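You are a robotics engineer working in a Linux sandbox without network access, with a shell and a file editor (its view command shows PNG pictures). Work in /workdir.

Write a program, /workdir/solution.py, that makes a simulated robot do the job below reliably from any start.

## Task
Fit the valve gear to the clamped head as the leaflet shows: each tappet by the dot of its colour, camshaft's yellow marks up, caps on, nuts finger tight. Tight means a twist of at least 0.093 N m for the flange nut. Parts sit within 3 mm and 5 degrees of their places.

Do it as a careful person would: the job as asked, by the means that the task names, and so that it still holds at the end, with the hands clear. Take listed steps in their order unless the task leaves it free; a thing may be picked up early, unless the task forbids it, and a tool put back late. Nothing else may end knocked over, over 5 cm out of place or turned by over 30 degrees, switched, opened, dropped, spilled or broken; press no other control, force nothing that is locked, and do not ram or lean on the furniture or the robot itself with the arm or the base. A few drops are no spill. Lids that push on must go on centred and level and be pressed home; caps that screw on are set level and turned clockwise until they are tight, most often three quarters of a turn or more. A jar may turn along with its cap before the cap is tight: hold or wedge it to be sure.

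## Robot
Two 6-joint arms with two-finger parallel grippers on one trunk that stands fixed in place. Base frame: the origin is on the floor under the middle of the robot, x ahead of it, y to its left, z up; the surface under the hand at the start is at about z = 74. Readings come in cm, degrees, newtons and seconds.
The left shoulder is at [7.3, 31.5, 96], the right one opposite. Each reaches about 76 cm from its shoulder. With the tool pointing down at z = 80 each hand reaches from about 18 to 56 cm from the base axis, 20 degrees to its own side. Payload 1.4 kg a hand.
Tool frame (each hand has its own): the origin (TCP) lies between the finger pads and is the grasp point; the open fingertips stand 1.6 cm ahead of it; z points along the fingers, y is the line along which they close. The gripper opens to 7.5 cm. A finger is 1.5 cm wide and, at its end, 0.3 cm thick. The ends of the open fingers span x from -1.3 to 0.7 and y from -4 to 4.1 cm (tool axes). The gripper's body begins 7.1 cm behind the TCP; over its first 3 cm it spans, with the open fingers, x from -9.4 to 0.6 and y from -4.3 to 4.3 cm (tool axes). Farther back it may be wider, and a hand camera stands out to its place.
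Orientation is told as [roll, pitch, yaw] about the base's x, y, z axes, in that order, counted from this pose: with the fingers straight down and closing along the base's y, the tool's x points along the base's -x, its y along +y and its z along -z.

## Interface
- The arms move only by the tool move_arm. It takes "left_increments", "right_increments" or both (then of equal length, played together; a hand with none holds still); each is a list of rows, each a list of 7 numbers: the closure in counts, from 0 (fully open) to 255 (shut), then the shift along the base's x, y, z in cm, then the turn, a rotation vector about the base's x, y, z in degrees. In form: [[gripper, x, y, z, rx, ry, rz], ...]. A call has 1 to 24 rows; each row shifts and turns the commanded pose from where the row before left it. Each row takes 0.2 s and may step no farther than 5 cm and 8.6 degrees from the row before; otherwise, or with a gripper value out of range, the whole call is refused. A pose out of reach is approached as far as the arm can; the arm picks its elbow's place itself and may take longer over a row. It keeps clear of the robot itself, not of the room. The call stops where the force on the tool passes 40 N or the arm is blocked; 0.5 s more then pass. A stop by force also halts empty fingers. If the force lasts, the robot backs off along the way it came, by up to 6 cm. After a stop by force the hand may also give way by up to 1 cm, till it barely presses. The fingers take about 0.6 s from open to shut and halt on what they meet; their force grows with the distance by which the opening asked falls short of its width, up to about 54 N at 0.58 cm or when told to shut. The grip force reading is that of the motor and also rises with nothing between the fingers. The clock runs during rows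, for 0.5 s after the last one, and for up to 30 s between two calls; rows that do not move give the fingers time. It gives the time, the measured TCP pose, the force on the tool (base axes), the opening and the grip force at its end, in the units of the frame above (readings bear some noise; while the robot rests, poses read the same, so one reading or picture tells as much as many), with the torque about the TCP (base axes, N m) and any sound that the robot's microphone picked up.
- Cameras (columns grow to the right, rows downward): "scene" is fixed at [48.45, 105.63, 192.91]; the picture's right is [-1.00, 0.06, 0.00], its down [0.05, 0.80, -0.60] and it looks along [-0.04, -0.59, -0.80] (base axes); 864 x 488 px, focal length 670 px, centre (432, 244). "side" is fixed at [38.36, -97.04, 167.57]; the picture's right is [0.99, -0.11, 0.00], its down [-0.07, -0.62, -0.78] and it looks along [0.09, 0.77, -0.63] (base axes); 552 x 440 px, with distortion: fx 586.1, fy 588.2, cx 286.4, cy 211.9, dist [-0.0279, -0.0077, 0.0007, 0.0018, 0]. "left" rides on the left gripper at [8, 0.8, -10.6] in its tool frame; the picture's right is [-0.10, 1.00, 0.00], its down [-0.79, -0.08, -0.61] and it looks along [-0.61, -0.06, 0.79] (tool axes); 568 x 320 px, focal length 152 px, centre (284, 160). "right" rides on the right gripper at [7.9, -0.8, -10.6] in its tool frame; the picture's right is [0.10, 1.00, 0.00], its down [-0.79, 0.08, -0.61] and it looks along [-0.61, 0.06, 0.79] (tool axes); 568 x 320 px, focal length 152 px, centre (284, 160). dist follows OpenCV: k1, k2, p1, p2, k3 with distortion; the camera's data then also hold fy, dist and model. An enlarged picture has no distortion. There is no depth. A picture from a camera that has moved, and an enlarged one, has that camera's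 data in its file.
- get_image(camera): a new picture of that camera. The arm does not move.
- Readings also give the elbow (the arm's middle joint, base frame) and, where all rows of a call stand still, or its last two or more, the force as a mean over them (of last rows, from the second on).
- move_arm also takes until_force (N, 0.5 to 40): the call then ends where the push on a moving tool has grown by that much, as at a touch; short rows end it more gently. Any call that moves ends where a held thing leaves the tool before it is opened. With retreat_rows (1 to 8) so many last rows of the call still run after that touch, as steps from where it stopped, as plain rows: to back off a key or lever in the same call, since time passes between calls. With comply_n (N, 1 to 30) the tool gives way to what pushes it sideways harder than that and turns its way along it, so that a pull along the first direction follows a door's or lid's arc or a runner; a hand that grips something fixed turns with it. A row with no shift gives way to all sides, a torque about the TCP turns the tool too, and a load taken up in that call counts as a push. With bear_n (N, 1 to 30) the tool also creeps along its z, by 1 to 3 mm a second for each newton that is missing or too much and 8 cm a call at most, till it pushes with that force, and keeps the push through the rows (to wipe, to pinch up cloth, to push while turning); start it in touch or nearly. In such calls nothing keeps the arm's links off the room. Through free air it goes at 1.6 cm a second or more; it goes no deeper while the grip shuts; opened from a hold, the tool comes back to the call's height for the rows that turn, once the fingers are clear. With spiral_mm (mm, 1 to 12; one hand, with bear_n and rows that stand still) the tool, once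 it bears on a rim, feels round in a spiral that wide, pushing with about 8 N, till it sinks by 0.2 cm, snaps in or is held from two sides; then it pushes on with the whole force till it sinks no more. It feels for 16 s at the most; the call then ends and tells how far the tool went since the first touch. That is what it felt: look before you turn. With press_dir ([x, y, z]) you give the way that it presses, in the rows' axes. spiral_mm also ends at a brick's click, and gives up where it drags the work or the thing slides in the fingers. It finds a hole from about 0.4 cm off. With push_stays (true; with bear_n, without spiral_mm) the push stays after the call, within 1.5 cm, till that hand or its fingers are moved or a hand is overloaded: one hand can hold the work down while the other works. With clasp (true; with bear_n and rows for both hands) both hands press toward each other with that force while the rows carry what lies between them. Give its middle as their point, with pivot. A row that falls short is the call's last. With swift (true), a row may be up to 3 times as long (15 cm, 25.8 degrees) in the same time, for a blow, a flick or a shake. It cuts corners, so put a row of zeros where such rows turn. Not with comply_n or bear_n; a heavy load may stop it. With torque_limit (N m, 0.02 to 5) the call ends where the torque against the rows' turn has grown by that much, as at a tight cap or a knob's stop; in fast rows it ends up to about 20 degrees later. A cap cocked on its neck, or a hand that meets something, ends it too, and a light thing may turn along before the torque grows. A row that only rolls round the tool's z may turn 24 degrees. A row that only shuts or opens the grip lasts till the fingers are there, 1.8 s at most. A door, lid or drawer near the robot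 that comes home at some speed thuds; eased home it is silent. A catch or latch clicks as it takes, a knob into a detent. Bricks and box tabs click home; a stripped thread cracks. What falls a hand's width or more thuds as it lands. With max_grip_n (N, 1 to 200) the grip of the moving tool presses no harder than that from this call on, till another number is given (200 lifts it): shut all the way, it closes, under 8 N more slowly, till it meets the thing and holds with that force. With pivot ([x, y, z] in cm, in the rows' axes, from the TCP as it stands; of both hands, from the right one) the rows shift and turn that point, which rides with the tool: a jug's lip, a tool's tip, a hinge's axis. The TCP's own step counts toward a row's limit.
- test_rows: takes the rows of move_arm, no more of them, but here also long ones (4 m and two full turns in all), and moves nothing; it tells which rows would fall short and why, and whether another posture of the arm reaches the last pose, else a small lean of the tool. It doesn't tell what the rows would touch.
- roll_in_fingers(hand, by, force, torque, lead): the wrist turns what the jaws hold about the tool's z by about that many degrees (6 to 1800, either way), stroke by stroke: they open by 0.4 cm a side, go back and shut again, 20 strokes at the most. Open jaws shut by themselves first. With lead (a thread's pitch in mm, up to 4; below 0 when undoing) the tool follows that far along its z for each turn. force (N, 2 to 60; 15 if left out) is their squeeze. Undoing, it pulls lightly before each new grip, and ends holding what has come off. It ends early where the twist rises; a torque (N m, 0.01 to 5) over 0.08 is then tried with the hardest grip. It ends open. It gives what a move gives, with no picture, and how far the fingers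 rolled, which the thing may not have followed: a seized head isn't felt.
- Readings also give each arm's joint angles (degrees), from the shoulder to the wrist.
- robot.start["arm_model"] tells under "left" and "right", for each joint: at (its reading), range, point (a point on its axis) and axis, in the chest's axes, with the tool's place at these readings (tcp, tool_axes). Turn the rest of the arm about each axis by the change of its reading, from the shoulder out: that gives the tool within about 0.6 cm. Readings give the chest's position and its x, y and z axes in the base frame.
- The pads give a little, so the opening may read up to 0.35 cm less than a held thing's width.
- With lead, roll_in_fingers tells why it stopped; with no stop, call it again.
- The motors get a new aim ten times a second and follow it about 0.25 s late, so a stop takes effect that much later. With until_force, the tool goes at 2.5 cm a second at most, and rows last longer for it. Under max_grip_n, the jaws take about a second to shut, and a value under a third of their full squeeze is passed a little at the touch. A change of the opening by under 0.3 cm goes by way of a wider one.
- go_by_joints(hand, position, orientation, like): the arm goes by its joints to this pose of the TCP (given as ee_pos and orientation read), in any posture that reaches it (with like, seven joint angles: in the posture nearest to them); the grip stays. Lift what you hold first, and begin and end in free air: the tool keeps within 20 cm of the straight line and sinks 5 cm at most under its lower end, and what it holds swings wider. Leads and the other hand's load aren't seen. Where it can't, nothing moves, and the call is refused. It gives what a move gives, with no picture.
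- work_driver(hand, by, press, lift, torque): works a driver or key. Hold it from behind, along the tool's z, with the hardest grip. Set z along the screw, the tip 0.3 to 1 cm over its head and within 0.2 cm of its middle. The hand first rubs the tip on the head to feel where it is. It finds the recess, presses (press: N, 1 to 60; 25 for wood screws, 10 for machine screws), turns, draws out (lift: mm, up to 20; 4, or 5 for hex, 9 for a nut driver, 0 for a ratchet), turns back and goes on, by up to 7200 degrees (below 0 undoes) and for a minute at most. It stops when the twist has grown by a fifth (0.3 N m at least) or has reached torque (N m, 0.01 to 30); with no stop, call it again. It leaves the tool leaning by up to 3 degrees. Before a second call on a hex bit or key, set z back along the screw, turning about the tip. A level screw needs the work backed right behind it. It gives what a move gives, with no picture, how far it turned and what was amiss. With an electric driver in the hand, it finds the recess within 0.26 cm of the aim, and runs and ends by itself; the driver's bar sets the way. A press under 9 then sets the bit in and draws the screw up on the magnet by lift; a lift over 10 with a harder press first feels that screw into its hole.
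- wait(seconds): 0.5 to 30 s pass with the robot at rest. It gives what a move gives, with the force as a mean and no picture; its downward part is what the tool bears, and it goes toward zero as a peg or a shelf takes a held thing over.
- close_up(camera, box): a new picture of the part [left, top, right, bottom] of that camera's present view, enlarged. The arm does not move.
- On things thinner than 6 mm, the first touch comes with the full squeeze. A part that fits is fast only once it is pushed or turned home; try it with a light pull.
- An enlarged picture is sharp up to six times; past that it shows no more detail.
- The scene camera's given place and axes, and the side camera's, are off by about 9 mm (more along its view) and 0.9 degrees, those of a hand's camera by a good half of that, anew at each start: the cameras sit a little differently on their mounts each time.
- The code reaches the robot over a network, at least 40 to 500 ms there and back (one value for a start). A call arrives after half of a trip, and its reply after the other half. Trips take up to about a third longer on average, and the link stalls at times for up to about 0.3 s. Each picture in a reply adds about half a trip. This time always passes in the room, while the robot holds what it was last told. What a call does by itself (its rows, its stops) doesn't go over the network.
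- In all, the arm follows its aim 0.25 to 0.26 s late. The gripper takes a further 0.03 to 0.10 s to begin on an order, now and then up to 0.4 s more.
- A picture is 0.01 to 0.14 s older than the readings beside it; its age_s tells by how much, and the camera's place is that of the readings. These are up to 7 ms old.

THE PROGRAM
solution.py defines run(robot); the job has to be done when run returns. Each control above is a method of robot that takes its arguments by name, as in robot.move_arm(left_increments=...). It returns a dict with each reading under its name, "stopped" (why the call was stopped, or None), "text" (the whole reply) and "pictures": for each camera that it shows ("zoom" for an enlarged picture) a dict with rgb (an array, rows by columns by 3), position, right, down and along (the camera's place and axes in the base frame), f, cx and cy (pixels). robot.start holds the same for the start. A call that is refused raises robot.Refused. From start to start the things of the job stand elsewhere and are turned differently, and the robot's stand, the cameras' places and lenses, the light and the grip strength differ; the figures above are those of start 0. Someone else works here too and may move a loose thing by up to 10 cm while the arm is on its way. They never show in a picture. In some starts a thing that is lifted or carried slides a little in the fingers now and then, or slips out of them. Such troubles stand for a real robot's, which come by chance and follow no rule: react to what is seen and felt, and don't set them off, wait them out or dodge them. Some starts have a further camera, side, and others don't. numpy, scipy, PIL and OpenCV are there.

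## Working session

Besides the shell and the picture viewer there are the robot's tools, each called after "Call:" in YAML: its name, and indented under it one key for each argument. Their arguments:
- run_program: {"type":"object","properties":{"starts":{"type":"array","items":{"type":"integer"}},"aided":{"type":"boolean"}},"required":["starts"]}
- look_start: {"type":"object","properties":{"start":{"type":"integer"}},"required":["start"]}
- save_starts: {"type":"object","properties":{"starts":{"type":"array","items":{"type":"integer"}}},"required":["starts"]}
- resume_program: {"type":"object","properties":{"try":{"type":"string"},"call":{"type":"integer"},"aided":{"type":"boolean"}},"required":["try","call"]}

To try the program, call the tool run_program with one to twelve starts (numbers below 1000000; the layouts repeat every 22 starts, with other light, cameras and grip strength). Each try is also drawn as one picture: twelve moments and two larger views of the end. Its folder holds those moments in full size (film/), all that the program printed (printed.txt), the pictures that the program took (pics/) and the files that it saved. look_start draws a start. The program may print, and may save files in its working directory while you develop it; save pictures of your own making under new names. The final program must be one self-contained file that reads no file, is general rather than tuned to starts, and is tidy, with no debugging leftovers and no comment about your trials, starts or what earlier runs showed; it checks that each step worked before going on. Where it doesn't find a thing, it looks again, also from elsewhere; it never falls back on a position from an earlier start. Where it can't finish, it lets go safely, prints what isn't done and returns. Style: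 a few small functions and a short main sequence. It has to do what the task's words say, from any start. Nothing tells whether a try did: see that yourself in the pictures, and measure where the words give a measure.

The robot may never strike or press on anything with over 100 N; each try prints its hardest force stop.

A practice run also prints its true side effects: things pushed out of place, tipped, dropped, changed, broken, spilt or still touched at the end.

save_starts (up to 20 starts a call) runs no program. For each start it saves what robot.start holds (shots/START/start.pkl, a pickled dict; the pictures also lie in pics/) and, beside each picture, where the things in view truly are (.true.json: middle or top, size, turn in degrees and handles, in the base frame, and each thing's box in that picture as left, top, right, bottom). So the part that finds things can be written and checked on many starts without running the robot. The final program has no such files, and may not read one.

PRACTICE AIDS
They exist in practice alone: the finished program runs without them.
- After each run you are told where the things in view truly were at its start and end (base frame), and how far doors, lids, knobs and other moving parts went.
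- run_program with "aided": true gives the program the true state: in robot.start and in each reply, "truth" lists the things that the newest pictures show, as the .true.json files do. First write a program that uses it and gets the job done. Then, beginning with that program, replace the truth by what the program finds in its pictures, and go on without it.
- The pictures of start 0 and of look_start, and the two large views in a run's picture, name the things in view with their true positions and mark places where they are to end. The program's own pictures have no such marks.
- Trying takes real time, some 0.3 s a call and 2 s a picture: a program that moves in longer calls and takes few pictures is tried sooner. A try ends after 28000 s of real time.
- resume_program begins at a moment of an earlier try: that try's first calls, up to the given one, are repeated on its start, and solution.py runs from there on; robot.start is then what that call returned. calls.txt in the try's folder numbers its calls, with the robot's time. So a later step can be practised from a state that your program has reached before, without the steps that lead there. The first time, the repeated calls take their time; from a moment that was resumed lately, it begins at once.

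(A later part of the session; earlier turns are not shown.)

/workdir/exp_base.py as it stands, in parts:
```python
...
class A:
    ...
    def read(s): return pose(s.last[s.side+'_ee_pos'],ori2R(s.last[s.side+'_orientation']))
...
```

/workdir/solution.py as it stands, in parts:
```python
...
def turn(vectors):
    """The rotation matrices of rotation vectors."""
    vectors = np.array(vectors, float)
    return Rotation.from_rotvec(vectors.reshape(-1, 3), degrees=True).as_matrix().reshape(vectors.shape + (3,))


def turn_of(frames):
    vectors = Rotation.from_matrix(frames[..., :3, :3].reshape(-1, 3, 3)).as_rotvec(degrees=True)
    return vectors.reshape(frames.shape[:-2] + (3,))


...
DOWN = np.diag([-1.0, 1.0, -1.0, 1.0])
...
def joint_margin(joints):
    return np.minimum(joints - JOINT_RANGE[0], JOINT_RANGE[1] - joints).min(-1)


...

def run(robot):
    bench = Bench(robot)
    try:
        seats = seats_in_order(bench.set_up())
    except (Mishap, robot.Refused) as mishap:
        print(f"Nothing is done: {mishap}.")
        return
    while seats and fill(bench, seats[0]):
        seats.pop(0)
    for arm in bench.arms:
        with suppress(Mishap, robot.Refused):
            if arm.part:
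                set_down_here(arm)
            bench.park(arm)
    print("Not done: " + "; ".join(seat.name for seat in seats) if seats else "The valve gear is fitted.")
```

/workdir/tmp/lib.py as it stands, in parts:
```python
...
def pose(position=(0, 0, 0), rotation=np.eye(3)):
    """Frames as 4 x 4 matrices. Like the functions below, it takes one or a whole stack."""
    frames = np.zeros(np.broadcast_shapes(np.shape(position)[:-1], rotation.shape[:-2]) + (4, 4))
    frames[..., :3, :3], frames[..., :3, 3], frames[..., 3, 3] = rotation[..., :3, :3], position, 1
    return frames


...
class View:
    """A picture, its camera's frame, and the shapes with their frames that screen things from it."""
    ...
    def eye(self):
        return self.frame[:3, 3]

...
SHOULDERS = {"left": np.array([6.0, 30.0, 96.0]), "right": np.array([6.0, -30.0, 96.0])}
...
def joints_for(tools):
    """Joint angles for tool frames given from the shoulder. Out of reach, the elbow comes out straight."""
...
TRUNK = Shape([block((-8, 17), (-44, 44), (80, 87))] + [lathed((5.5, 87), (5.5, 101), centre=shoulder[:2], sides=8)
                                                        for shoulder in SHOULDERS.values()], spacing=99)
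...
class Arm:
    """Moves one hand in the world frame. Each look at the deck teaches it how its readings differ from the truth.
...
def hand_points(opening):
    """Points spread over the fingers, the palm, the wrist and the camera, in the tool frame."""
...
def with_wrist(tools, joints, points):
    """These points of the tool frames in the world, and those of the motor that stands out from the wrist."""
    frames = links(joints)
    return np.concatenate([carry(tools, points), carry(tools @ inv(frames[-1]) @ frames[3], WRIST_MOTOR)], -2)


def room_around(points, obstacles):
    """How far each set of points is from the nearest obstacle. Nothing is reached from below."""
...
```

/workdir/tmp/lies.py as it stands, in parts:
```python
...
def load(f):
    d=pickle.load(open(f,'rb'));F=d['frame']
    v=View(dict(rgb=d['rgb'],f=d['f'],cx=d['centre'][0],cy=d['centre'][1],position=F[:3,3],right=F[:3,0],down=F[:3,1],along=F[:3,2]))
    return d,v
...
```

View /workdir/tmp/fork046.png

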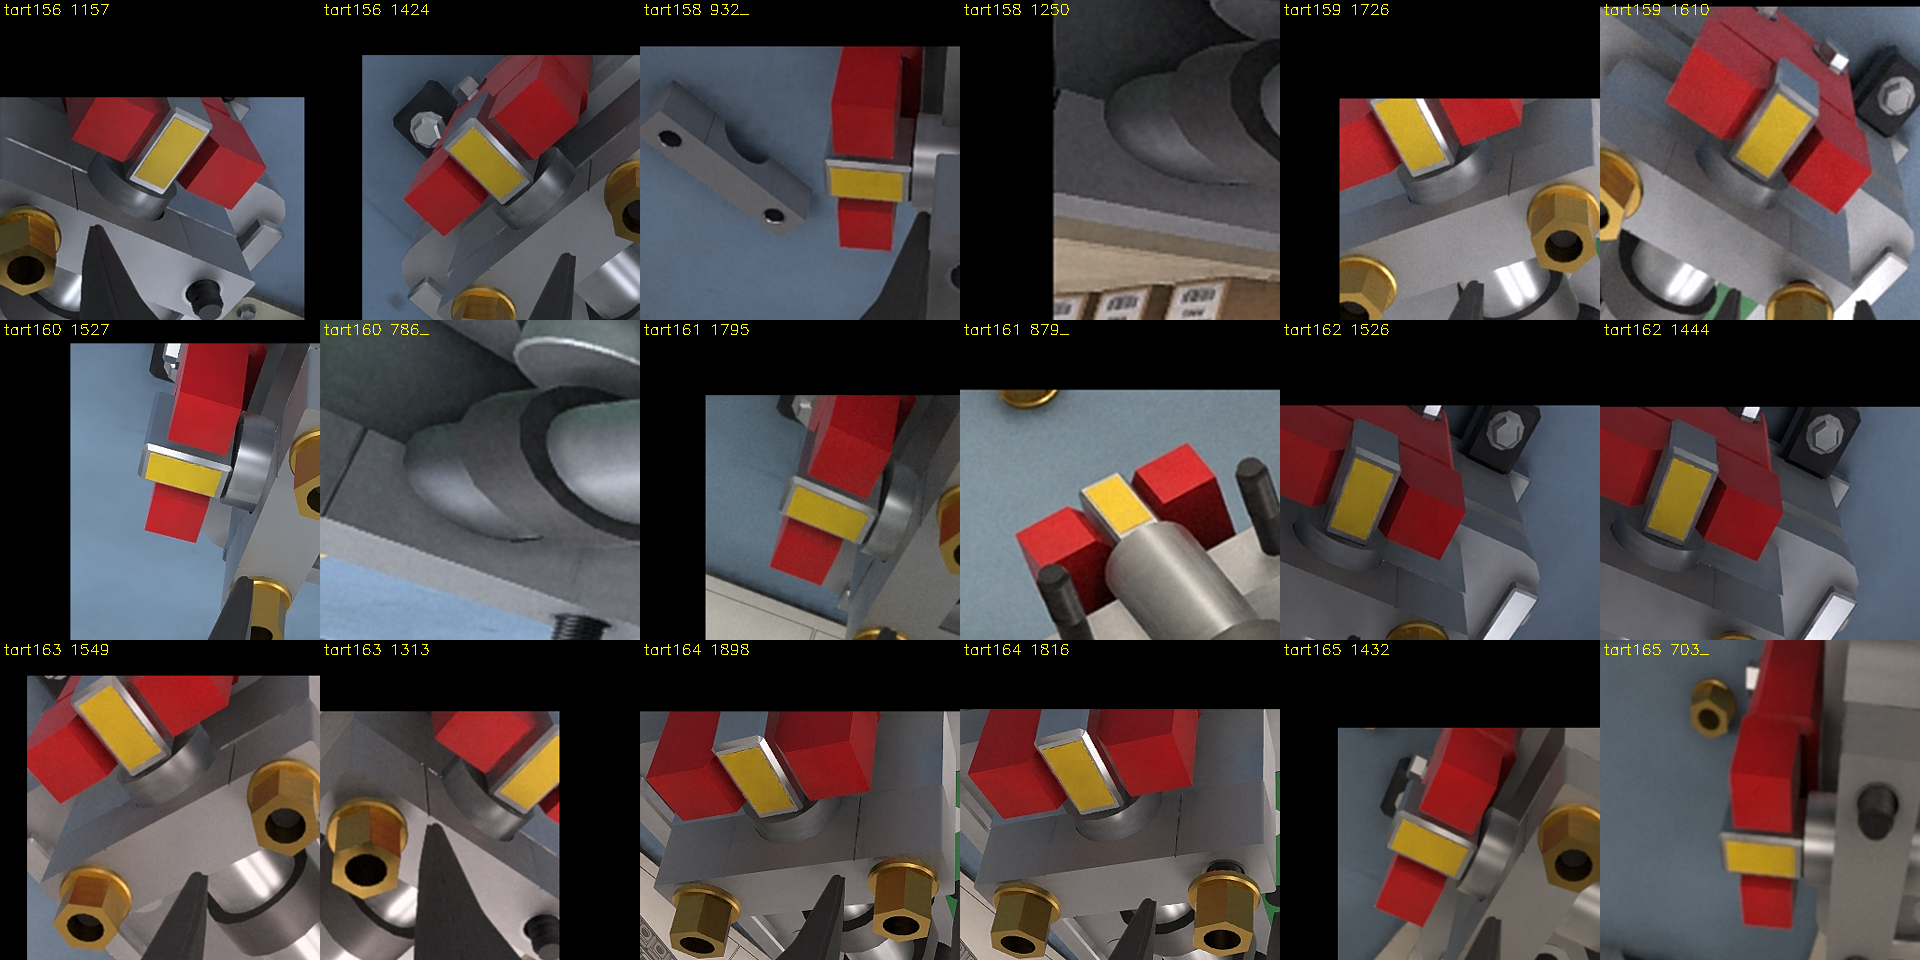

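View /workdir/tmp/m.png

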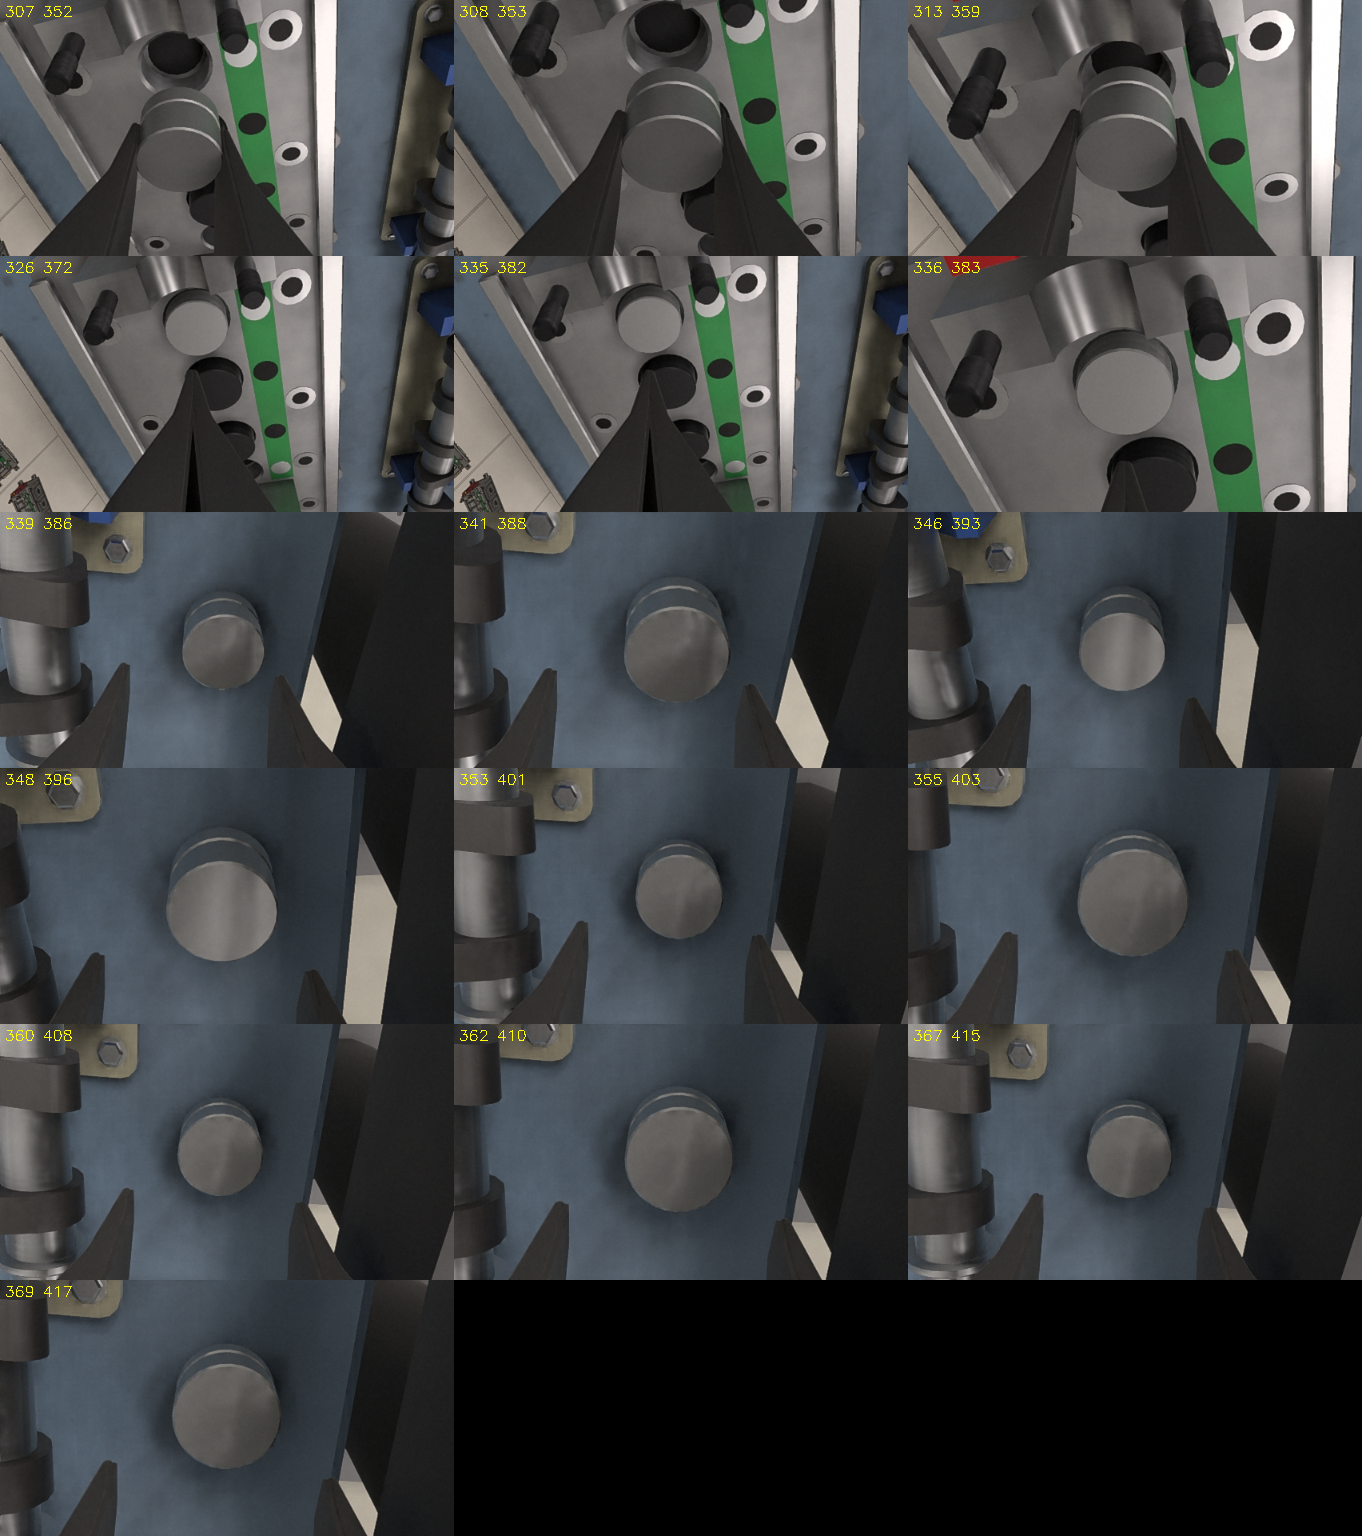

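```bash
cd /workdir && ls runs/046_start156 runs/046_start156/film; cat runs/046_start157/printed.txt | head -3; cat > tmp/p157.py <<'E'
import sys,glob,json,os
sys.path.insert(0,'/workdir/tmp')
from lib import *
np.set_printoptions(precision=1,suppress=True,linewidth=200)
import pickle
from PIL import Image
def pic(f):
    d=json.load(open(f));d['rgb']=np.array(Image.open(f[:-4]+'png').convert('RGB'));return d
st=pickle.load(open('shots/3/start.pkl','rb'))
class R: start=st
arms={s:Arm(R,s) for s in SHOULDERS}
for n in (386,388,393,396,401,403,408,410,415,417):
    f=glob.glob(f'runs/046_start157/pics/{n}_*.json')[0];v=View(pic(f))
    for s,a in arms.items():
        T=v.frame@inv(a.told_mount);q=joints_for(pose(-SHOULDERS[s])@T)
        print(n,s,T[:3,3],'z',T[:3,2].round(2),'q',q,end=' | ')
    print()
E
python3 tmp/p157.py; cat src/f_plan.py | sed -n 1,90p; cat src/b_kin.py
```

```text
runs/046_start156:
calls.txt
film
film.png
pics
printed.txt
solution.py

runs/046_start156/film:
00_0s.png
01_81s.png
02_181s.png
03_284s.png
04_541s.png
05_829s.png
06_1133s.png
07_1555s.png
08_2121s.png
09_2480s.png
10_2895s.png
11_3248s.png
black tappet at x = 0, y = -6.7: it wasn't where it had been seen
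silver tappet at x = 0, y = -2.6: something was in the hand's way
silver tappet at x = 0, y = -2.6: something was in the hand's way
386 left [ 20.9 -10.8  81.3] z [-0.  -0.1 -1. ] q [ -67.4   32.2  104.1   39.4   -3.  -165.5] | 386 right [ 20.9 -10.9  81.2] z [-0.  -0.1 -1. ] q [ 58.2  19.1 124.5  41.3  -1.9 -28.6] | 
388 left [ 20.9 -10.8  81.3] z [-0.  -0.1 -1. ] q [ -67.4   32.2  104.1   39.4   -3.  -165.6] | 388 right [ 20.9 -10.9  81.2] z [-0.  -0.1 -1. ] q [ 58.2  19.1 124.5  41.4  -1.9 -28.6] | 
393 left [ 20.6 -10.7  81.9] z [-0. -0. -1.] q [ -67.5   33.6   99.    46.3   -1.4 -157.5] | 393 right [ 20.6 -10.9  81.9] z [-0. -0. -1.] q [ 56.7  15.5 126.6  39.7  -0.1 -22.1] | 
396 left [ 20.6 -10.8  81.9] z [-0. -0. -1.] q [ -67.6   33.6   99.    46.3   -1.4 -157.5] | 396 right [ 20.6 -10.9  81.9] z [-0. -0. -1.] q [ 56.7  15.5 126.6  39.7  -0.2 -22.1] | 
401 left [ 20.5 -10.4  82.6] z [-0.  -0.2 -1. ] q [ -66.2   25.9  113.1   30.    -6.3 -163.4] | 401 right [ 20.5 -10.5  82.6] z [-0.  -0.2 -1. ] q [ 60.9  23.7 116.7  51.3  -4.9 -24. ] | 
403 left [ 20.5 -10.4  82.5] z [-0.  -0.2 -1. ] q [ -66.2   25.9  113.3   29.7   -6.3 -163.4] | 403 right [ 20.5 -10.5  82.6] z [-0.  -0.2 -1. ] q [ 60.9  23.9 116.6  51.2  -4.9 -24. ] | 
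408 left [ 20.3 -10.4  83. ] z [-0.  -0.2 -1. ] q [ -66.8   26.2  111.    33.5   -5.4 -165.1] | 408 right [ 20.4 -10.5  83. ] z [-0.  -0.2 -1. ] q [ 60.9  21.5 118.2  50.3  -4.1 -25.5] | 
410 left [ 20.3 -10.4  83. ] z [-0.  -0.2 -1. ] q [ -66.8   26.2  111.    33.5   -5.4 -165.1] | 410 right [ 20.4 -10.5  83. ] z [-0.  -0.2 -1. ] q [ 60.9  21.6 118.2  50.3  -4.1 -25.5] | 
415 left [ 20.4 -10.2  83. ] z [-0.  -0.2 -1. ] q [ -66.8   26.   111.2   33.6   -5.3 -165.2] | 415 right [ 20.4 -10.4  83. ] z [-0.  -0.2 -1. ] q [ 61.   21.6 117.9  50.4  -4.1 -25.5] | 
417 left [ 20.3 -10.3  82.9] z [-0.  -0.2 -1. ] q [ -66.8   26.   111.4   33.2   -5.4 -165.3] | 417 right [ 20.4 -10.4  82.9] z [-0.  -0.2 -1. ] q [ 61.   21.8 118.   50.3  -4.1 -25.5] | 
# ---------------------------------------------------------------- room for the hand

ROOM_ENOUGH, BARRED = 2.5, 1000
LAST_RESORT = 0.3  # how much room a hold may lack where there is no other
WRIST_MOTOR = combinations((-10, -7.5, -5), spread(4, 2), WRIST + np.array([-4, 4]))
ARCHES = [np.zeros(6)] + [size * np.array([0, -1, elbow, wrist, 0, 0])
                          for size in (8, 16, 28) for elbow, wrist in ((0, 0), (0.9, 0.1), (0.4, 0.6))]


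@lru_cache
def hand_points(opening):
    """Points spread over the fingers, the palm, the wrist and the camera, in the tool frame."""
    points = [combinations(np.linspace(-9.6, 0.8, 6), np.linspace(-4.7, 4.7, 5), (-5.9, -10)),
              carry(pose((8, 0, -10.6), turn(-38 * Y)), combinations((-1.5, -0.5, 0.5), spread(2.6, 1.3), (0, -1.5, -3))),
              combinations((2.5, 5), (-1, 1), [-12]),
              lathed((4.5, -14), (4.5, -19), (4.5, -24), centre=(-CRANK, 0), sides=8)]
    for z in np.r_[TIP:-2.2:-0.45, -2.4:-4.7:-0.275]:
        back, thickness = (np.interp(-z, -FINGER_PROFILE[:, 0], FINGER_PROFILE[:, i]) for i in (1, 2))
        ys = opening / 2 + np.linspace(0, thickness, int(thickness / 0.65) + 2)
        rim = np.vstack([block([back], ys, [z]), block(np.linspace(back, FINGER_FRONT, 4)[1:], ys[[0, -1]], [z])])
        points += [rim, rim * (1, -1, 1)]
    return np.vstack(points)


def shut_on_fixture(tools, width, obstacles):
    """Which of these tool frames have the head or the rest between their fingers, so that these can't shut to the width."""
    zs = np.arange(0.7, -4.7, -0.45)
    backs = np.c_[np.interp(-zs, -FINGER_PROFILE[:, 0], FINGER_PROFILE[:, 1]), 0 * zs + width / 2, zs]
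    fixtures = [thing for thing in obstacles if thing[0] in (HEAD, REST)]
    return room_around(carry(tools, np.vstack([backs, backs * (1, -1, 1)])), fixtures) < 0


def with_wrist(tools, joints, points):
    """These points of the tool frames in the world, and those of the motor that stands out from the wrist."""
    frames = links(joints)
    return np.concatenate([carry(tools, points), carry(tools @ inv(frames[-1]) @ frames[3], WRIST_MOTOR)], -2)


def room_around(points, obstacles):
    """How far each set of points is from the nearest obstacle. Nothing is reached from below."""
    flat = points.reshape(-1, 3)
    room = np.minimum(4 * flat[:, 2], ROOM_ENOUGH)
    for shape, frame in obstacles:
        boxes = [carry(frame, corners) for corners, _ in shape.pieces]
        about = np.flatnonzero(within_reach_of(np.vstack(boxes), flat))
        for corners, (_, planes) in zip(boxes, shape.pieces):
            near, planes = about[within_reach_of(corners, flat[about])], planes @ inv(frame)
            planes = planes[planes[:, 2] > -0.1]
            beside = np.maximum(corners.min(0) - flat[near], flat[near] - corners.max(0))[:, :2].max(1)
            room[near] = np.minimum(room[near], np.maximum((flat[near] @ planes[:, :3].T + planes[:, 3]).max(1), beside))
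    return room.reshape(points.shape[:-1]).min(-1)


def within_reach_of(corners, points):
    low, high = corners.min(0) - ROOM_ENOUGH, corners.max(0) + ROOM_ENOUGH
    x, y, z = points.T
    return (x > low[0]) & (x < high[0]) & (y > low[1]) & (y < high[1]) & (z < high[2])


def joint_margin(joints):
    return np.minimum(joints - JOINT_RANGE[0], JOINT_RANGE[1] - joints).min(-1)


def hidden(eyes, points, obstacles):
    """Which points the head or the robot's trunk hides from these eyes."""
    return np.any([shape.hides(frame, eyes, points, 0) for shape, frame in obstacles if shape in (HEAD, TRUNK)], axis=0)


def strain(arm, tools, opening, rise, obstacles, watched, lift=raised):
    """How awkward each tool frame is for the arm to come down to from rise above it; BARRED or more where it can't.

    It counts against a frame if the watched point is hidden from the hand's camera.
    """
    flat = tools.reshape(-1, 4, 4)
    costs, lean = np.full(len(flat), np.inf), angle_between(flat[:, :3, 2], -Z)
    near = np.flatnonzero((lean < 75) & (joint_margin(joints_for(inv(arm.stand @ frame_of(arm.errors[0])) @ flat)) > -10))
    for some in np.array_split(near, len(near) // 200 + 1) if len(near) else ():
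        way = np.stack([flat[some], lift(flat[some], rise / 2), lift(flat[some], rise)])
        joints = arm.joints_at(way)
        margin, checked = joint_margin(joints).min(0), 1 if lift is raised else 3
        room = room_around(with_wrist(way[:checked], joints[:checked], hand_points(opening)), obstacles).min(0)
        eyes = (flat[some] @ arm.mount)[:, :3, 3]
        blind = hidden(eyes, np.broadcast_to(watched, tools.shape[:-2] + (3,)).reshape(-1, 3)[some], obstacles)
        cost = np.exp(-margin / 12) * 1.5 + 0.25 / np.maximum(room, 0.1) + (lean[some] / 45) ** 2 + (lean[some] / 50) ** 6 + 3 * blind
        lack = np.maximum(0.1 - room, 0) + np.maximum(-margin, 0) / 10
        costs[some] = np.where(lack > LAST_RESORT, BARRED * (1 + lack), cost + 12 * (lack > 0) + 30 * lack)
    return costs.reshape(tools.shape[:-2])


def vantages(arm, target, swing, height):
# ---------------------------------------------------------------- the arms' geometry

DOWN = np.diag([-1.0, 1.0, -1.0, 1.0])
SHOULDERS = {"left": np.array([6.0, 30.0, 96.0]), "right": np.array([6.0, -30.0, 96.0])}
UPPER_ARM, FOREARM, ELBOW_BEND, WRIST, HAND, CRANK = 26.4, 25.22, 13.77, 7.4, 16.63, 4.4
JOINT_AXES = np.array([Z, Y, Y, Y, -X, Z])
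JOINT_STEPS = np.array([0 * X, 2 * X, UPPER_ARM * Z, FOREARM * Z, WRIST * Z, 0 * Z])
JOINT_ZEROS = np.array([0, 0, -ELBOW_BEND, ELBOW_BEND, 0, 0])
JOINT_RANGE = np.array([[-100, -45, 22, -85, -82, -115], [100, 112, 160, 85, 82, 115]])
HAND_MIDDLE = (-CRANK, 0, 4 - HAND)
STIFFNESS = np.radians([8000, 8000, 8000, 1000, 1000, 1000])  # N cm a degree


def joints_for(tools):
    """Joint angles for tool frames given from the shoulder. Out of reach, the elbow comes out straight."""
    along, across = tools[..., :3, 2], tools[..., :3, 0]
    wrist = tools[..., :3, 3] - HAND * along - CRANK * across
    swing = np.arctan2(wrist[..., 1], wrist[..., 0])
    out = np.stack([np.cos(swing), np.sin(swing), 0 * swing], -1)
    aside = np.cross(Z, out)
    pitch = np.arctan2((along * out).sum(-1), along[..., 2]) % (2 * np.pi)
    r = (wrist * out).sum(-1) - WRIST * np.sin(pitch) - 2
    h = wrist[..., 2] - WRIST * np.cos(pitch)
    bend = np.arccos(np.clip((r ** 2 + h ** 2 - UPPER_ARM ** 2 - FOREARM ** 2) / (2 * UPPER_ARM * FOREARM), -1, 1))
    lift = np.arctan2(r, h) - np.arctan2(FOREARM * np.sin(bend), UPPER_ARM + FOREARM * np.cos(bend))
    elbow = bend + np.radians(ELBOW_BEND)
    unrolled = np.cross(aside, np.sin(pitch)[..., None] * out + np.cos(pitch)[..., None] * Z)
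    roll = np.arctan2((across * np.cross(along, unrolled)).sum(-1), (across * unrolled).sum(-1))
    lean = np.arcsin(np.clip((along * aside).sum(-1), -1, 1))
    return np.degrees(np.stack([swing, lift, elbow, pitch - lift - elbow, lean, roll], -1))


def unstretched(joints):
    """The joints with a nearly straight elbow, which is hard to steer, bent to the end of its range."""
    return joints + np.maximum(JOINT_RANGE[0, 2] - joints[..., 2:3], 0) * (0, -0.49, 1, -0.51, 0, 0)


def links(joints):
    """The frames of the six joints and of the tool, from the shoulder."""
    steps = pose(JOINT_STEPS, turn(JOINT_AXES * (joints + JOINT_ZEROS)[..., None]))
    frames = [steps[..., 0, :, :]]
    for i in range(1, 6):
        frames.append(frames[-1] @ steps[..., i, :, :])
    return frames + [frames[-1] @ pose([CRANK, 0, HAND])]


def torques(joints, point, force, moment=0 * Z):
    """The torques on the joints, in N cm, of a force at this point of the tool frame and a moment."""
    frames = links(joints)
    place = (frames[-1] @ [*point, 1])[..., :3]
    return np.stack([((frame[..., :3, :3] @ axis) * (np.cross(place - frame[..., :3, 3], force) + moment)).sum(-1)
                     for frame, axis in zip(frames, JOINT_AXES)], -1)
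```

```bash
cd /workdir && grep -n "TRUNK" src/*.py | cut -c1-220; python3 - <<'E'
s=open('/workdir/tmp/solution_046.py').read()
s+='''

def run(robot):
    import pickle
    r=robot.wait(seconds=0.5);print(r['right_ee_pos'],r['right_orientation'],r['right_force'],r['right_joint angles'],r['right_elbow'])
    print(robot.test_rows(right_increments=[[100,0,0,-2,0,0,0]]*3)['text'])
    r=robot.move_arm(right_increments=[[100,0,0,-1,0,0,0]]*2);print(r['text'])
    r=robot.move_arm(right_increments=[[100,2,-2,2,0,0,0]]*4+[[100,0,0,0,0,0,0]]*3);print(r['text'])
    here=pose(np.array(r['right_ee_pos']),Rotation.from_euler('xyz',r['right_orientation'],degrees=True).as_matrix())@DOWN
    rng=np.random.default_rng(0);out=[]
    while len(out)<260:
        T=pose(rng.uniform((15,-24,75),(26,4,80)),turn(np.r_[rng.normal(0,14,2),0])@turn(rng.uniform(-180,180)*Z))@DOWN
        q=joints_for(pose(-SHOULDERS['right'])@T)
        if joint_margin(q)<3: continue
        t=robot.test_rows(right_increments=[[100,*(T-here)[:3,3].tolist(),*turn_of(T@inv(here)).tolist()]])['text']
        out.append((T,q,t))
    pickle.dump((here,out),open('/workdir/tmp/zone.pkl','wb'))
    pickle.dump((here,out),open('zone.pkl','wb'))
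'''
s=s.replace("    pickle.dump((here,out),open('/workdir/tmp/zone.pkl','wb'))\n","")
open('/workdir/solution.py','w').write(s)
E
```

```text
src/c_shapes.py:108:TRUNK = Shape([block((-8, 17), (-44, 44), (80, 87))] + [lathed((5.5, 87), (5.5, 101), centre=shoulder[:2], sides=8)
src/f_plan.py:66:    return np.any([shape.hides(frame, eyes, points, 0) for shape, frame in obstacles if shape in (HEAD, TRUNK)], axis=0)
src/g_bench.py:29:        return ([(HEAD, np.eye(4)), (REST, pose(REST_MIDDLE)), (LEAFLET_STAND, self.leaflet), (TRUNK, pose(-self.head))]
```

Call:
resume_program:
  try: "046_start157"
  call: 339

```text
start 157: the program ran to its end; ended at 686 s after 264 calls; force stops 0; side effects: none; picture: runs/047_start157/film.png
truly, at the start (base frame, cm): camshaft middle [26.5, -25.7, 77.9], turned -90.0 degrees; silver tappet middle [20.2, -10.4, 75.3], turned 142.0 degrees; black tappet middle [28.6, 8.3, 75.3], turned -95.0 degrees; black tappet middle [43.4, 0.8, 75.3], turned -85.0 degrees; silver tappet middle [22.2, 9.9, 75.3], turned 74.0 degrees; silver tappet middle [46.9, 9.3, 75.3], turned -174.0 degrees; black tappet middle [35.4, -0.5, 75.3], turned -87.0 degrees; black tappet middle [51.4, 4.3, 75.3], turned 81.0 degrees; silver tappet middle [53.8, -8.7, 75.3], turned 177.0 degrees; camshaft cap middle [62.5, -45.1, 75.0], turned -109.0 degrees; camshaft cap middle [53.5, -57.0, 75.0], turned -102.0 degrees; camshaft cap middle [47.2, -72.8, 75.0], turned 152.0 degrees; flange nut middle [41.8, -50.6, 74.7], turned -66.0 degrees; flange nut middle [34.8, -51.4, 74.7], turned -89.0 degrees; flange nut middle [38.6, -62.1, 74.7], turned -129.0 degrees; flange nut middle [32.9, -59.8, 74.7], turned 156.0 degrees
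truly, at the end (base frame, cm): camshaft middle [26.5, -25.7, 77.9], turned -90.0 degrees; silver tappet middle [20.2, -10.4, 75.3], turned 142.0 degrees; black tappet middle [43.5, -36.9, 81.7], turned -145.0 degrees; black tappet middle [43.5, -18.3, 81.7], turned -105.0 degrees; silver tappet middle [43.5, -41.0, 81.7], turned 64.0 degrees; silver tappet middle [46.9, 9.3, 75.3], turned -174.0 degrees; black tappet middle [43.5, -31.7, 81.7], turned -156.0 degrees; black tappet middle [43.5, -13.1, 81.7], turned 72.0 degrees; silver tappet middle [53.8, -8.7, 75.3], turned 177.0 degrees; camshaft cap middle [62.5, -45.1, 75.0], turned -109.0 degrees; camshaft cap middle [53.5, -57.0, 75.0], turned -102.0 degrees; camshaft cap middle [47.2, -72.8, 75.0], turned 152.0 degrees; flange nut middle [41.8, -50.6, 74.7], turned -66.0 degrees; flange nut middle [34.8, -51.4, 74.7], turned -89.0 degrees; flange nut middle [38.6, -62.1, 74.7], turned -129.0 degrees; flange nut middle [32.9, -59.8, 74.7], turned 156.0 degrees
[20.89, -10.89, 81.23] [0.7, 5.3, 86.8] [0.4, 0.5, 0.3] [58.4, 19.2, 0.0, 124.5, 41.4, 91.9, -28.3] [11.61, -20.88, 120.9]
right hand would fall short: row 1, 2, 3 (row 1: the arm would meet the robot's body; short by 1.9 cm and 0.0 degrees; no clear posture reaches the last pose from here; it does with the tool turned by [-10.0, 11.0, -1.0] degrees about the base axes)
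time: 599.2
left_ee_pos: [22.15, 53.28, 100.24]
left_orientation: [2.7, -14.5, -0.1]
left_force: [-1.7, 0.6, -0.1]
left_wrist_torque: [-0.01, -0.02, 0.04]
left_opening: 7.52
left_grasp_force: 0.1
left_joint angles: [-54.1, -1.6, 0.0, 100.2, 70.6, 80.0, -52.9]
left_elbow: [6.69, 30.99, 122.41]
right_ee_pos: [20.89, -10.89, 81.23]
right_orientation: [0.7, 5.3, 86.8]
right_force: [0.2, 0.4, 0.6]
right_wrist_torque: [0.01, 0.03, 0.03]
right_opening: 4.52
right_grasp_force: 0.1
right_joint angles: [58.4, 19.2, 0.0, 124.5, 41.4, 91.9, -28.3]
right_elbow: [11.61, -20.88, 120.9]
right hand out of reach, approached as far as the arm can: row 1 (row 1: the arm would meet the robot's body; short by 1.0 cm and 0.0 degrees)
right joints allow a turn about the tool's z of: [150.0, 0.0]
chest position: [0.01, 0.01, 96.01]
chest axes: [[1.0, 0.0, 0.0], [0.0, 1.0, 0.0], [0.0, 0.0, 1.0]]
time: 601.4
left_ee_pos: [22.15, 53.28, 100.24]
left_orientation: [2.7, -14.5, -0.1]
left_force: [-0.2, -0.7, 0.4]
left_mean force: [0.04, 0.02, 0.09]
left_wrist_torque: [0.03, 0.0, -0.01]
left_opening: 7.52
left_grasp_force: 0.0
left_joint angles: [-54.1, -1.6, 0.0, 100.2, 70.6, 80.0, -52.9]
left_elbow: [6.69, 30.99, 122.41]
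right_ee_pos: [28.85, -18.79, 88.78]
right_orientation: [0.9, 5.6, 86.8]
right_force: [-0.3, 0.5, -1.0]
right_mean force: [-0.99, -0.45, -1.19]
right_wrist_torque: [0.02, 0.02, 0.02]
right_opening: 4.52
right_grasp_force: 0.0
right_joint angles: [36.3, 9.5, 0.0, 117.0, 57.7, 93.7, -50.4]
right_elbow: [11.12, -26.18, 122.0]
right joints allow a turn about the tool's z of: [180.0, -60.0]
chest position: [0.01, 0.01, 96.01]
chest axes: [[1.0, 0.0, 0.0], [0.0, 1.0, 0.0], [0.0, 0.0, 1.0]]
```

```bash
cd /workdir && cp tmp/solution_046.py solution.py; ls -t runs | head -2; cat runs/$(ls -t runs | head -1)/printed.txt | cut -c1-600; ls runs/$(ls -t runs | head -1)
```

```text
047_start157
046_start164
[20.89, -10.89, 81.23] [0.7, 5.3, 86.8] [0.4, 0.5, 0.3] [58.4, 19.2, 0.0, 124.5, 41.4, 91.9, -28.3] [11.61, -20.88, 120.9]
right hand would fall short: row 1, 2, 3 (row 1: the arm would meet the robot's body; short by 1.9 cm and 0.0 degrees; no clear posture reaches the last pose from here; it does with the tool turned by [-10.0, 11.0, -1.0] degrees about the base axes)
time: 599.2
left_ee_pos: [22.15, 53.28, 100.24]
left_orientation: [2.7, -14.5, -0.1]
left_force: [-1.7, 0.6, -0.1]
left_wrist_torque: [-0.01, -0.02, 0.04]
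left_opening: 7.52
left_grasp_force: 0.1
left_joint angles: [-54.1, -1.6, 0.0, 100.2, 70.6, 80.0, -52.9]
left_elbow: [6.69, 30.99, 122.41]
right_ee_pos: [20.89, -10.89, 81.23]
right_orientation: [0.7, 5.3, 86.8]
right_force: [0.2, 0.4, 0.6]
right_wrist_torque: [0.01, 0.03, 0.03]
right_opening: 4.52
right_grasp_force: 0.1
right_joint angles: [58.4, 19.2, 0.0, 124.5, 41.4, 91.9, -28.3]
right_elbow: [11.61, -20.88, 120.9]
right hand out of reach, approached as far as the arm can: row 1 (row 1: the arm would meet the robot's body; short by 1.0 cm and 0.0 degrees)
right joints allow a turn about the tool's z of: [150.0, 0.0]
chest position: [0.01, 0.01, 96.01]
chest axes: [[1.0, 0.0, 0.0], [0.0, 1.0, 0.0], [0.0, 0.0, 1.0]]
time: 601.4
left_ee_pos: [22.15, 53.28, 100.24]
left_orientation: [2.7, -14.5, -0.1]
left_force: [-0.2, -0.7, 0.4]
left_mean force: [0.04, 0.02, 0.09]
left_wrist_torque: [0.03, 0.0, -0.01]
left_opening: 7.52
left_grasp_force: 0.0
left_joint angles: [-54.1, -1.6, 0.0, 100.2, 70.6, 80.0, -52.9]
left_elbow: [6.69, 30.99, 122.41]
right_ee_pos: [28.85, -18.79, 88.78]
right_orientation: [0.9, 5.6, 86.8]
right_force: [-0.3, 0.5, -1.0]
right_mean force: [-0.99, -0.45, -1.19]
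right_wrist_torque: [0.02, 0.02, 0.02]
right_opening: 4.52
right_grasp_force: 0.0
right_joint angles: [36.3, 9.5, 0.0, 117.0, 57.7, 93.7, -50.4]
right_elbow: [11.12, -26.18, 122.0]
right joints allow a turn about the tool's z of: [180.0, -60.0]
chest position: [0.01, 0.01, 96.01]
chest axes: [[1.0, 0.0, 0.0], [0.0, 1.0, 0.0], [0.0, 0.0, 1.0]]
calls.txt
film
film.png
pics
printed.txt
solution.py
zone.pkl
```

```bash
cd /workdir && sed -n 106,110p src/c_shapes.py; cat > tmp/zone.py <<'E'
import sys,pickle,re,collections
sys.path.insert(0,'/workdir/tmp')
from lib import *
np.set_printoptions(precision=2,suppress=True,linewidth=200)
here,out=pickle.load(open('runs/047_start157/zone.pkl','rb'))
print(collections.Counter(re.sub(r'[-\d.]+','#',t)[:110] for _,_,t in out).most_common(6))
T=np.array([o[0] for o in out]);q=np.array([o[1] for o in out]);bad=np.array(["body" in o[2] for o in out]);ok=np.array(['short' not in o[2] for o in out])
short=np.array([float((re.search(r'short by ([\d.]+)',o[2]) or [0,0])[1]) for o in out])
keep=bad|ok;print(bad.sum(),ok.sum())
P=with_wrist(T,q,hand_points(4.5))
room=room_around(P,[(TRUNK,np.eye(4))]+[]) 
def room2(P):
    return room_around(P+50*Z,[(TRUNK,pose(50*Z))])
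room=room2(P)
print('model room bad',np.sort(room[bad])[::-1][:30],'ok',np.sort(room[ok])[:30])
from scipy.optimize import differential_evolution
def depth(p,P):
    x,zl,zh=p[:3];d=np.stack([P[...,0]-x,zl-P[...,2],P[...,2]-zh]);return (norm(np.maximum(d,0),axis=0)+np.minimum(d.max(0),0)).min(-1)
def cost(p):
    d=depth(p,P)-p[3];return (np.minimum(np.maximum(d[bad]+.2,0),2).sum()+np.minimum(np.maximum(.2-d[ok],0),2).sum())
r=differential_evolution(cost,[(5,22),(70,88),(82,100),(0,6)],maxiter=40,seed=1);print(r.x,r.fun)
d=depth(r.x,P)-r.x[3];print('bad',np.sort(d[bad])[::-1][:12],'ok',np.sort(d[ok])[:12])
for i in np.flatnonzero(bad&(room>0.1))[:14]: print(T[i,:3,3],'x',T[i,:3,0],'z',T[i,:3,2],q[i].round(),'room %.1f d %.1f short %.1f'%(room[i],d[i],short[i]))
st=pickle.load(open('shots/3/start.pkl','rb'))
E
python3 tmp/zone.py
```

```text
LEAFLET_STAND = Shape([SHEET, block((0, 19.7), (-20.7, 20.7), (0, 0.4)),
                       np.vstack([block((0, 19), (-14.5, 14.5), [0]), block([13], (-14.5, 14.5), [22])])], spacing=99)
TRUNK = Shape([block((-8, 17), (-44, 44), (80, 87))] + [lathed((5.5, 87), (5.5, 101), centre=shoulder[:2], sides=8)
                                                        for shoulder in SHOULDERS.values()], spacing=99)

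[("right hand would fall short: row # (row #: the arm would meet the robot's body; short by # cm and # degrees; n", 152), ('every row is in reach', 107), ("right hand would fall short: row # (row #: the arm would meet the robot's body; short by # cm and # degrees; a", 1)]
153 107
model room bad [-0.93 -1.12 -1.16 -1.21 -1.23 -1.27 -1.4  -1.64 -1.66 -1.79 -1.82 -1.84 -1.91 -1.98 -2.05 -2.07 -2.08 -2.11 -2.13 -2.27 -2.28 -2.33 -2.34 -2.36 -2.39 -2.4  -2.44 -2.46 -2.49 -2.56] ok [-3.06 -2.35 -2.14 -1.98 -1.55 -1.55 -1.54 -1.52 -1.47 -1.44 -1.27 -1.18 -1.09 -1.08 -1.04 -0.98 -0.96 -0.95 -0.94 -0.9  -0.89 -0.88 -0.8  -0.72 -0.65 -0.65 -0.62 -0.56 -0.53 -0.53]
[14.32 80.1  82.86  1.95] 2.5186230627934276
bad [ 0.15  0.06 -0.01 -0.04 -0.09 -0.2  -0.21 -0.33 -0.42 -0.48 -0.49 -0.53] ok [-0.43 -0.17 -0.05  0.05  0.15  0.2   0.2   0.21  0.27  0.31  0.36  0.38]
```

```bash
cd /workdir && cmp solution.py tmp/solution_046.py && echo same && ls runs | tail -15 && wc -l src/*.py solution.py
```

```text
same
045_start150
045_start153
045_start3
045_start7
046_start156
046_start157
046_start158
046_start159
046_start160
046_start161
046_start162
046_start163
046_start164
046_start165
047_start157
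   266 src/a_geo.py
    54 src/b_kin.py
   198 src/c_shapes.py
   212 src/d_arm.py
   244 src/e_find.py
   143 src/f_plan.py
   416 src/g_bench.py
   428 src/h_job.py
  1961 solution.py
  3922 total
```

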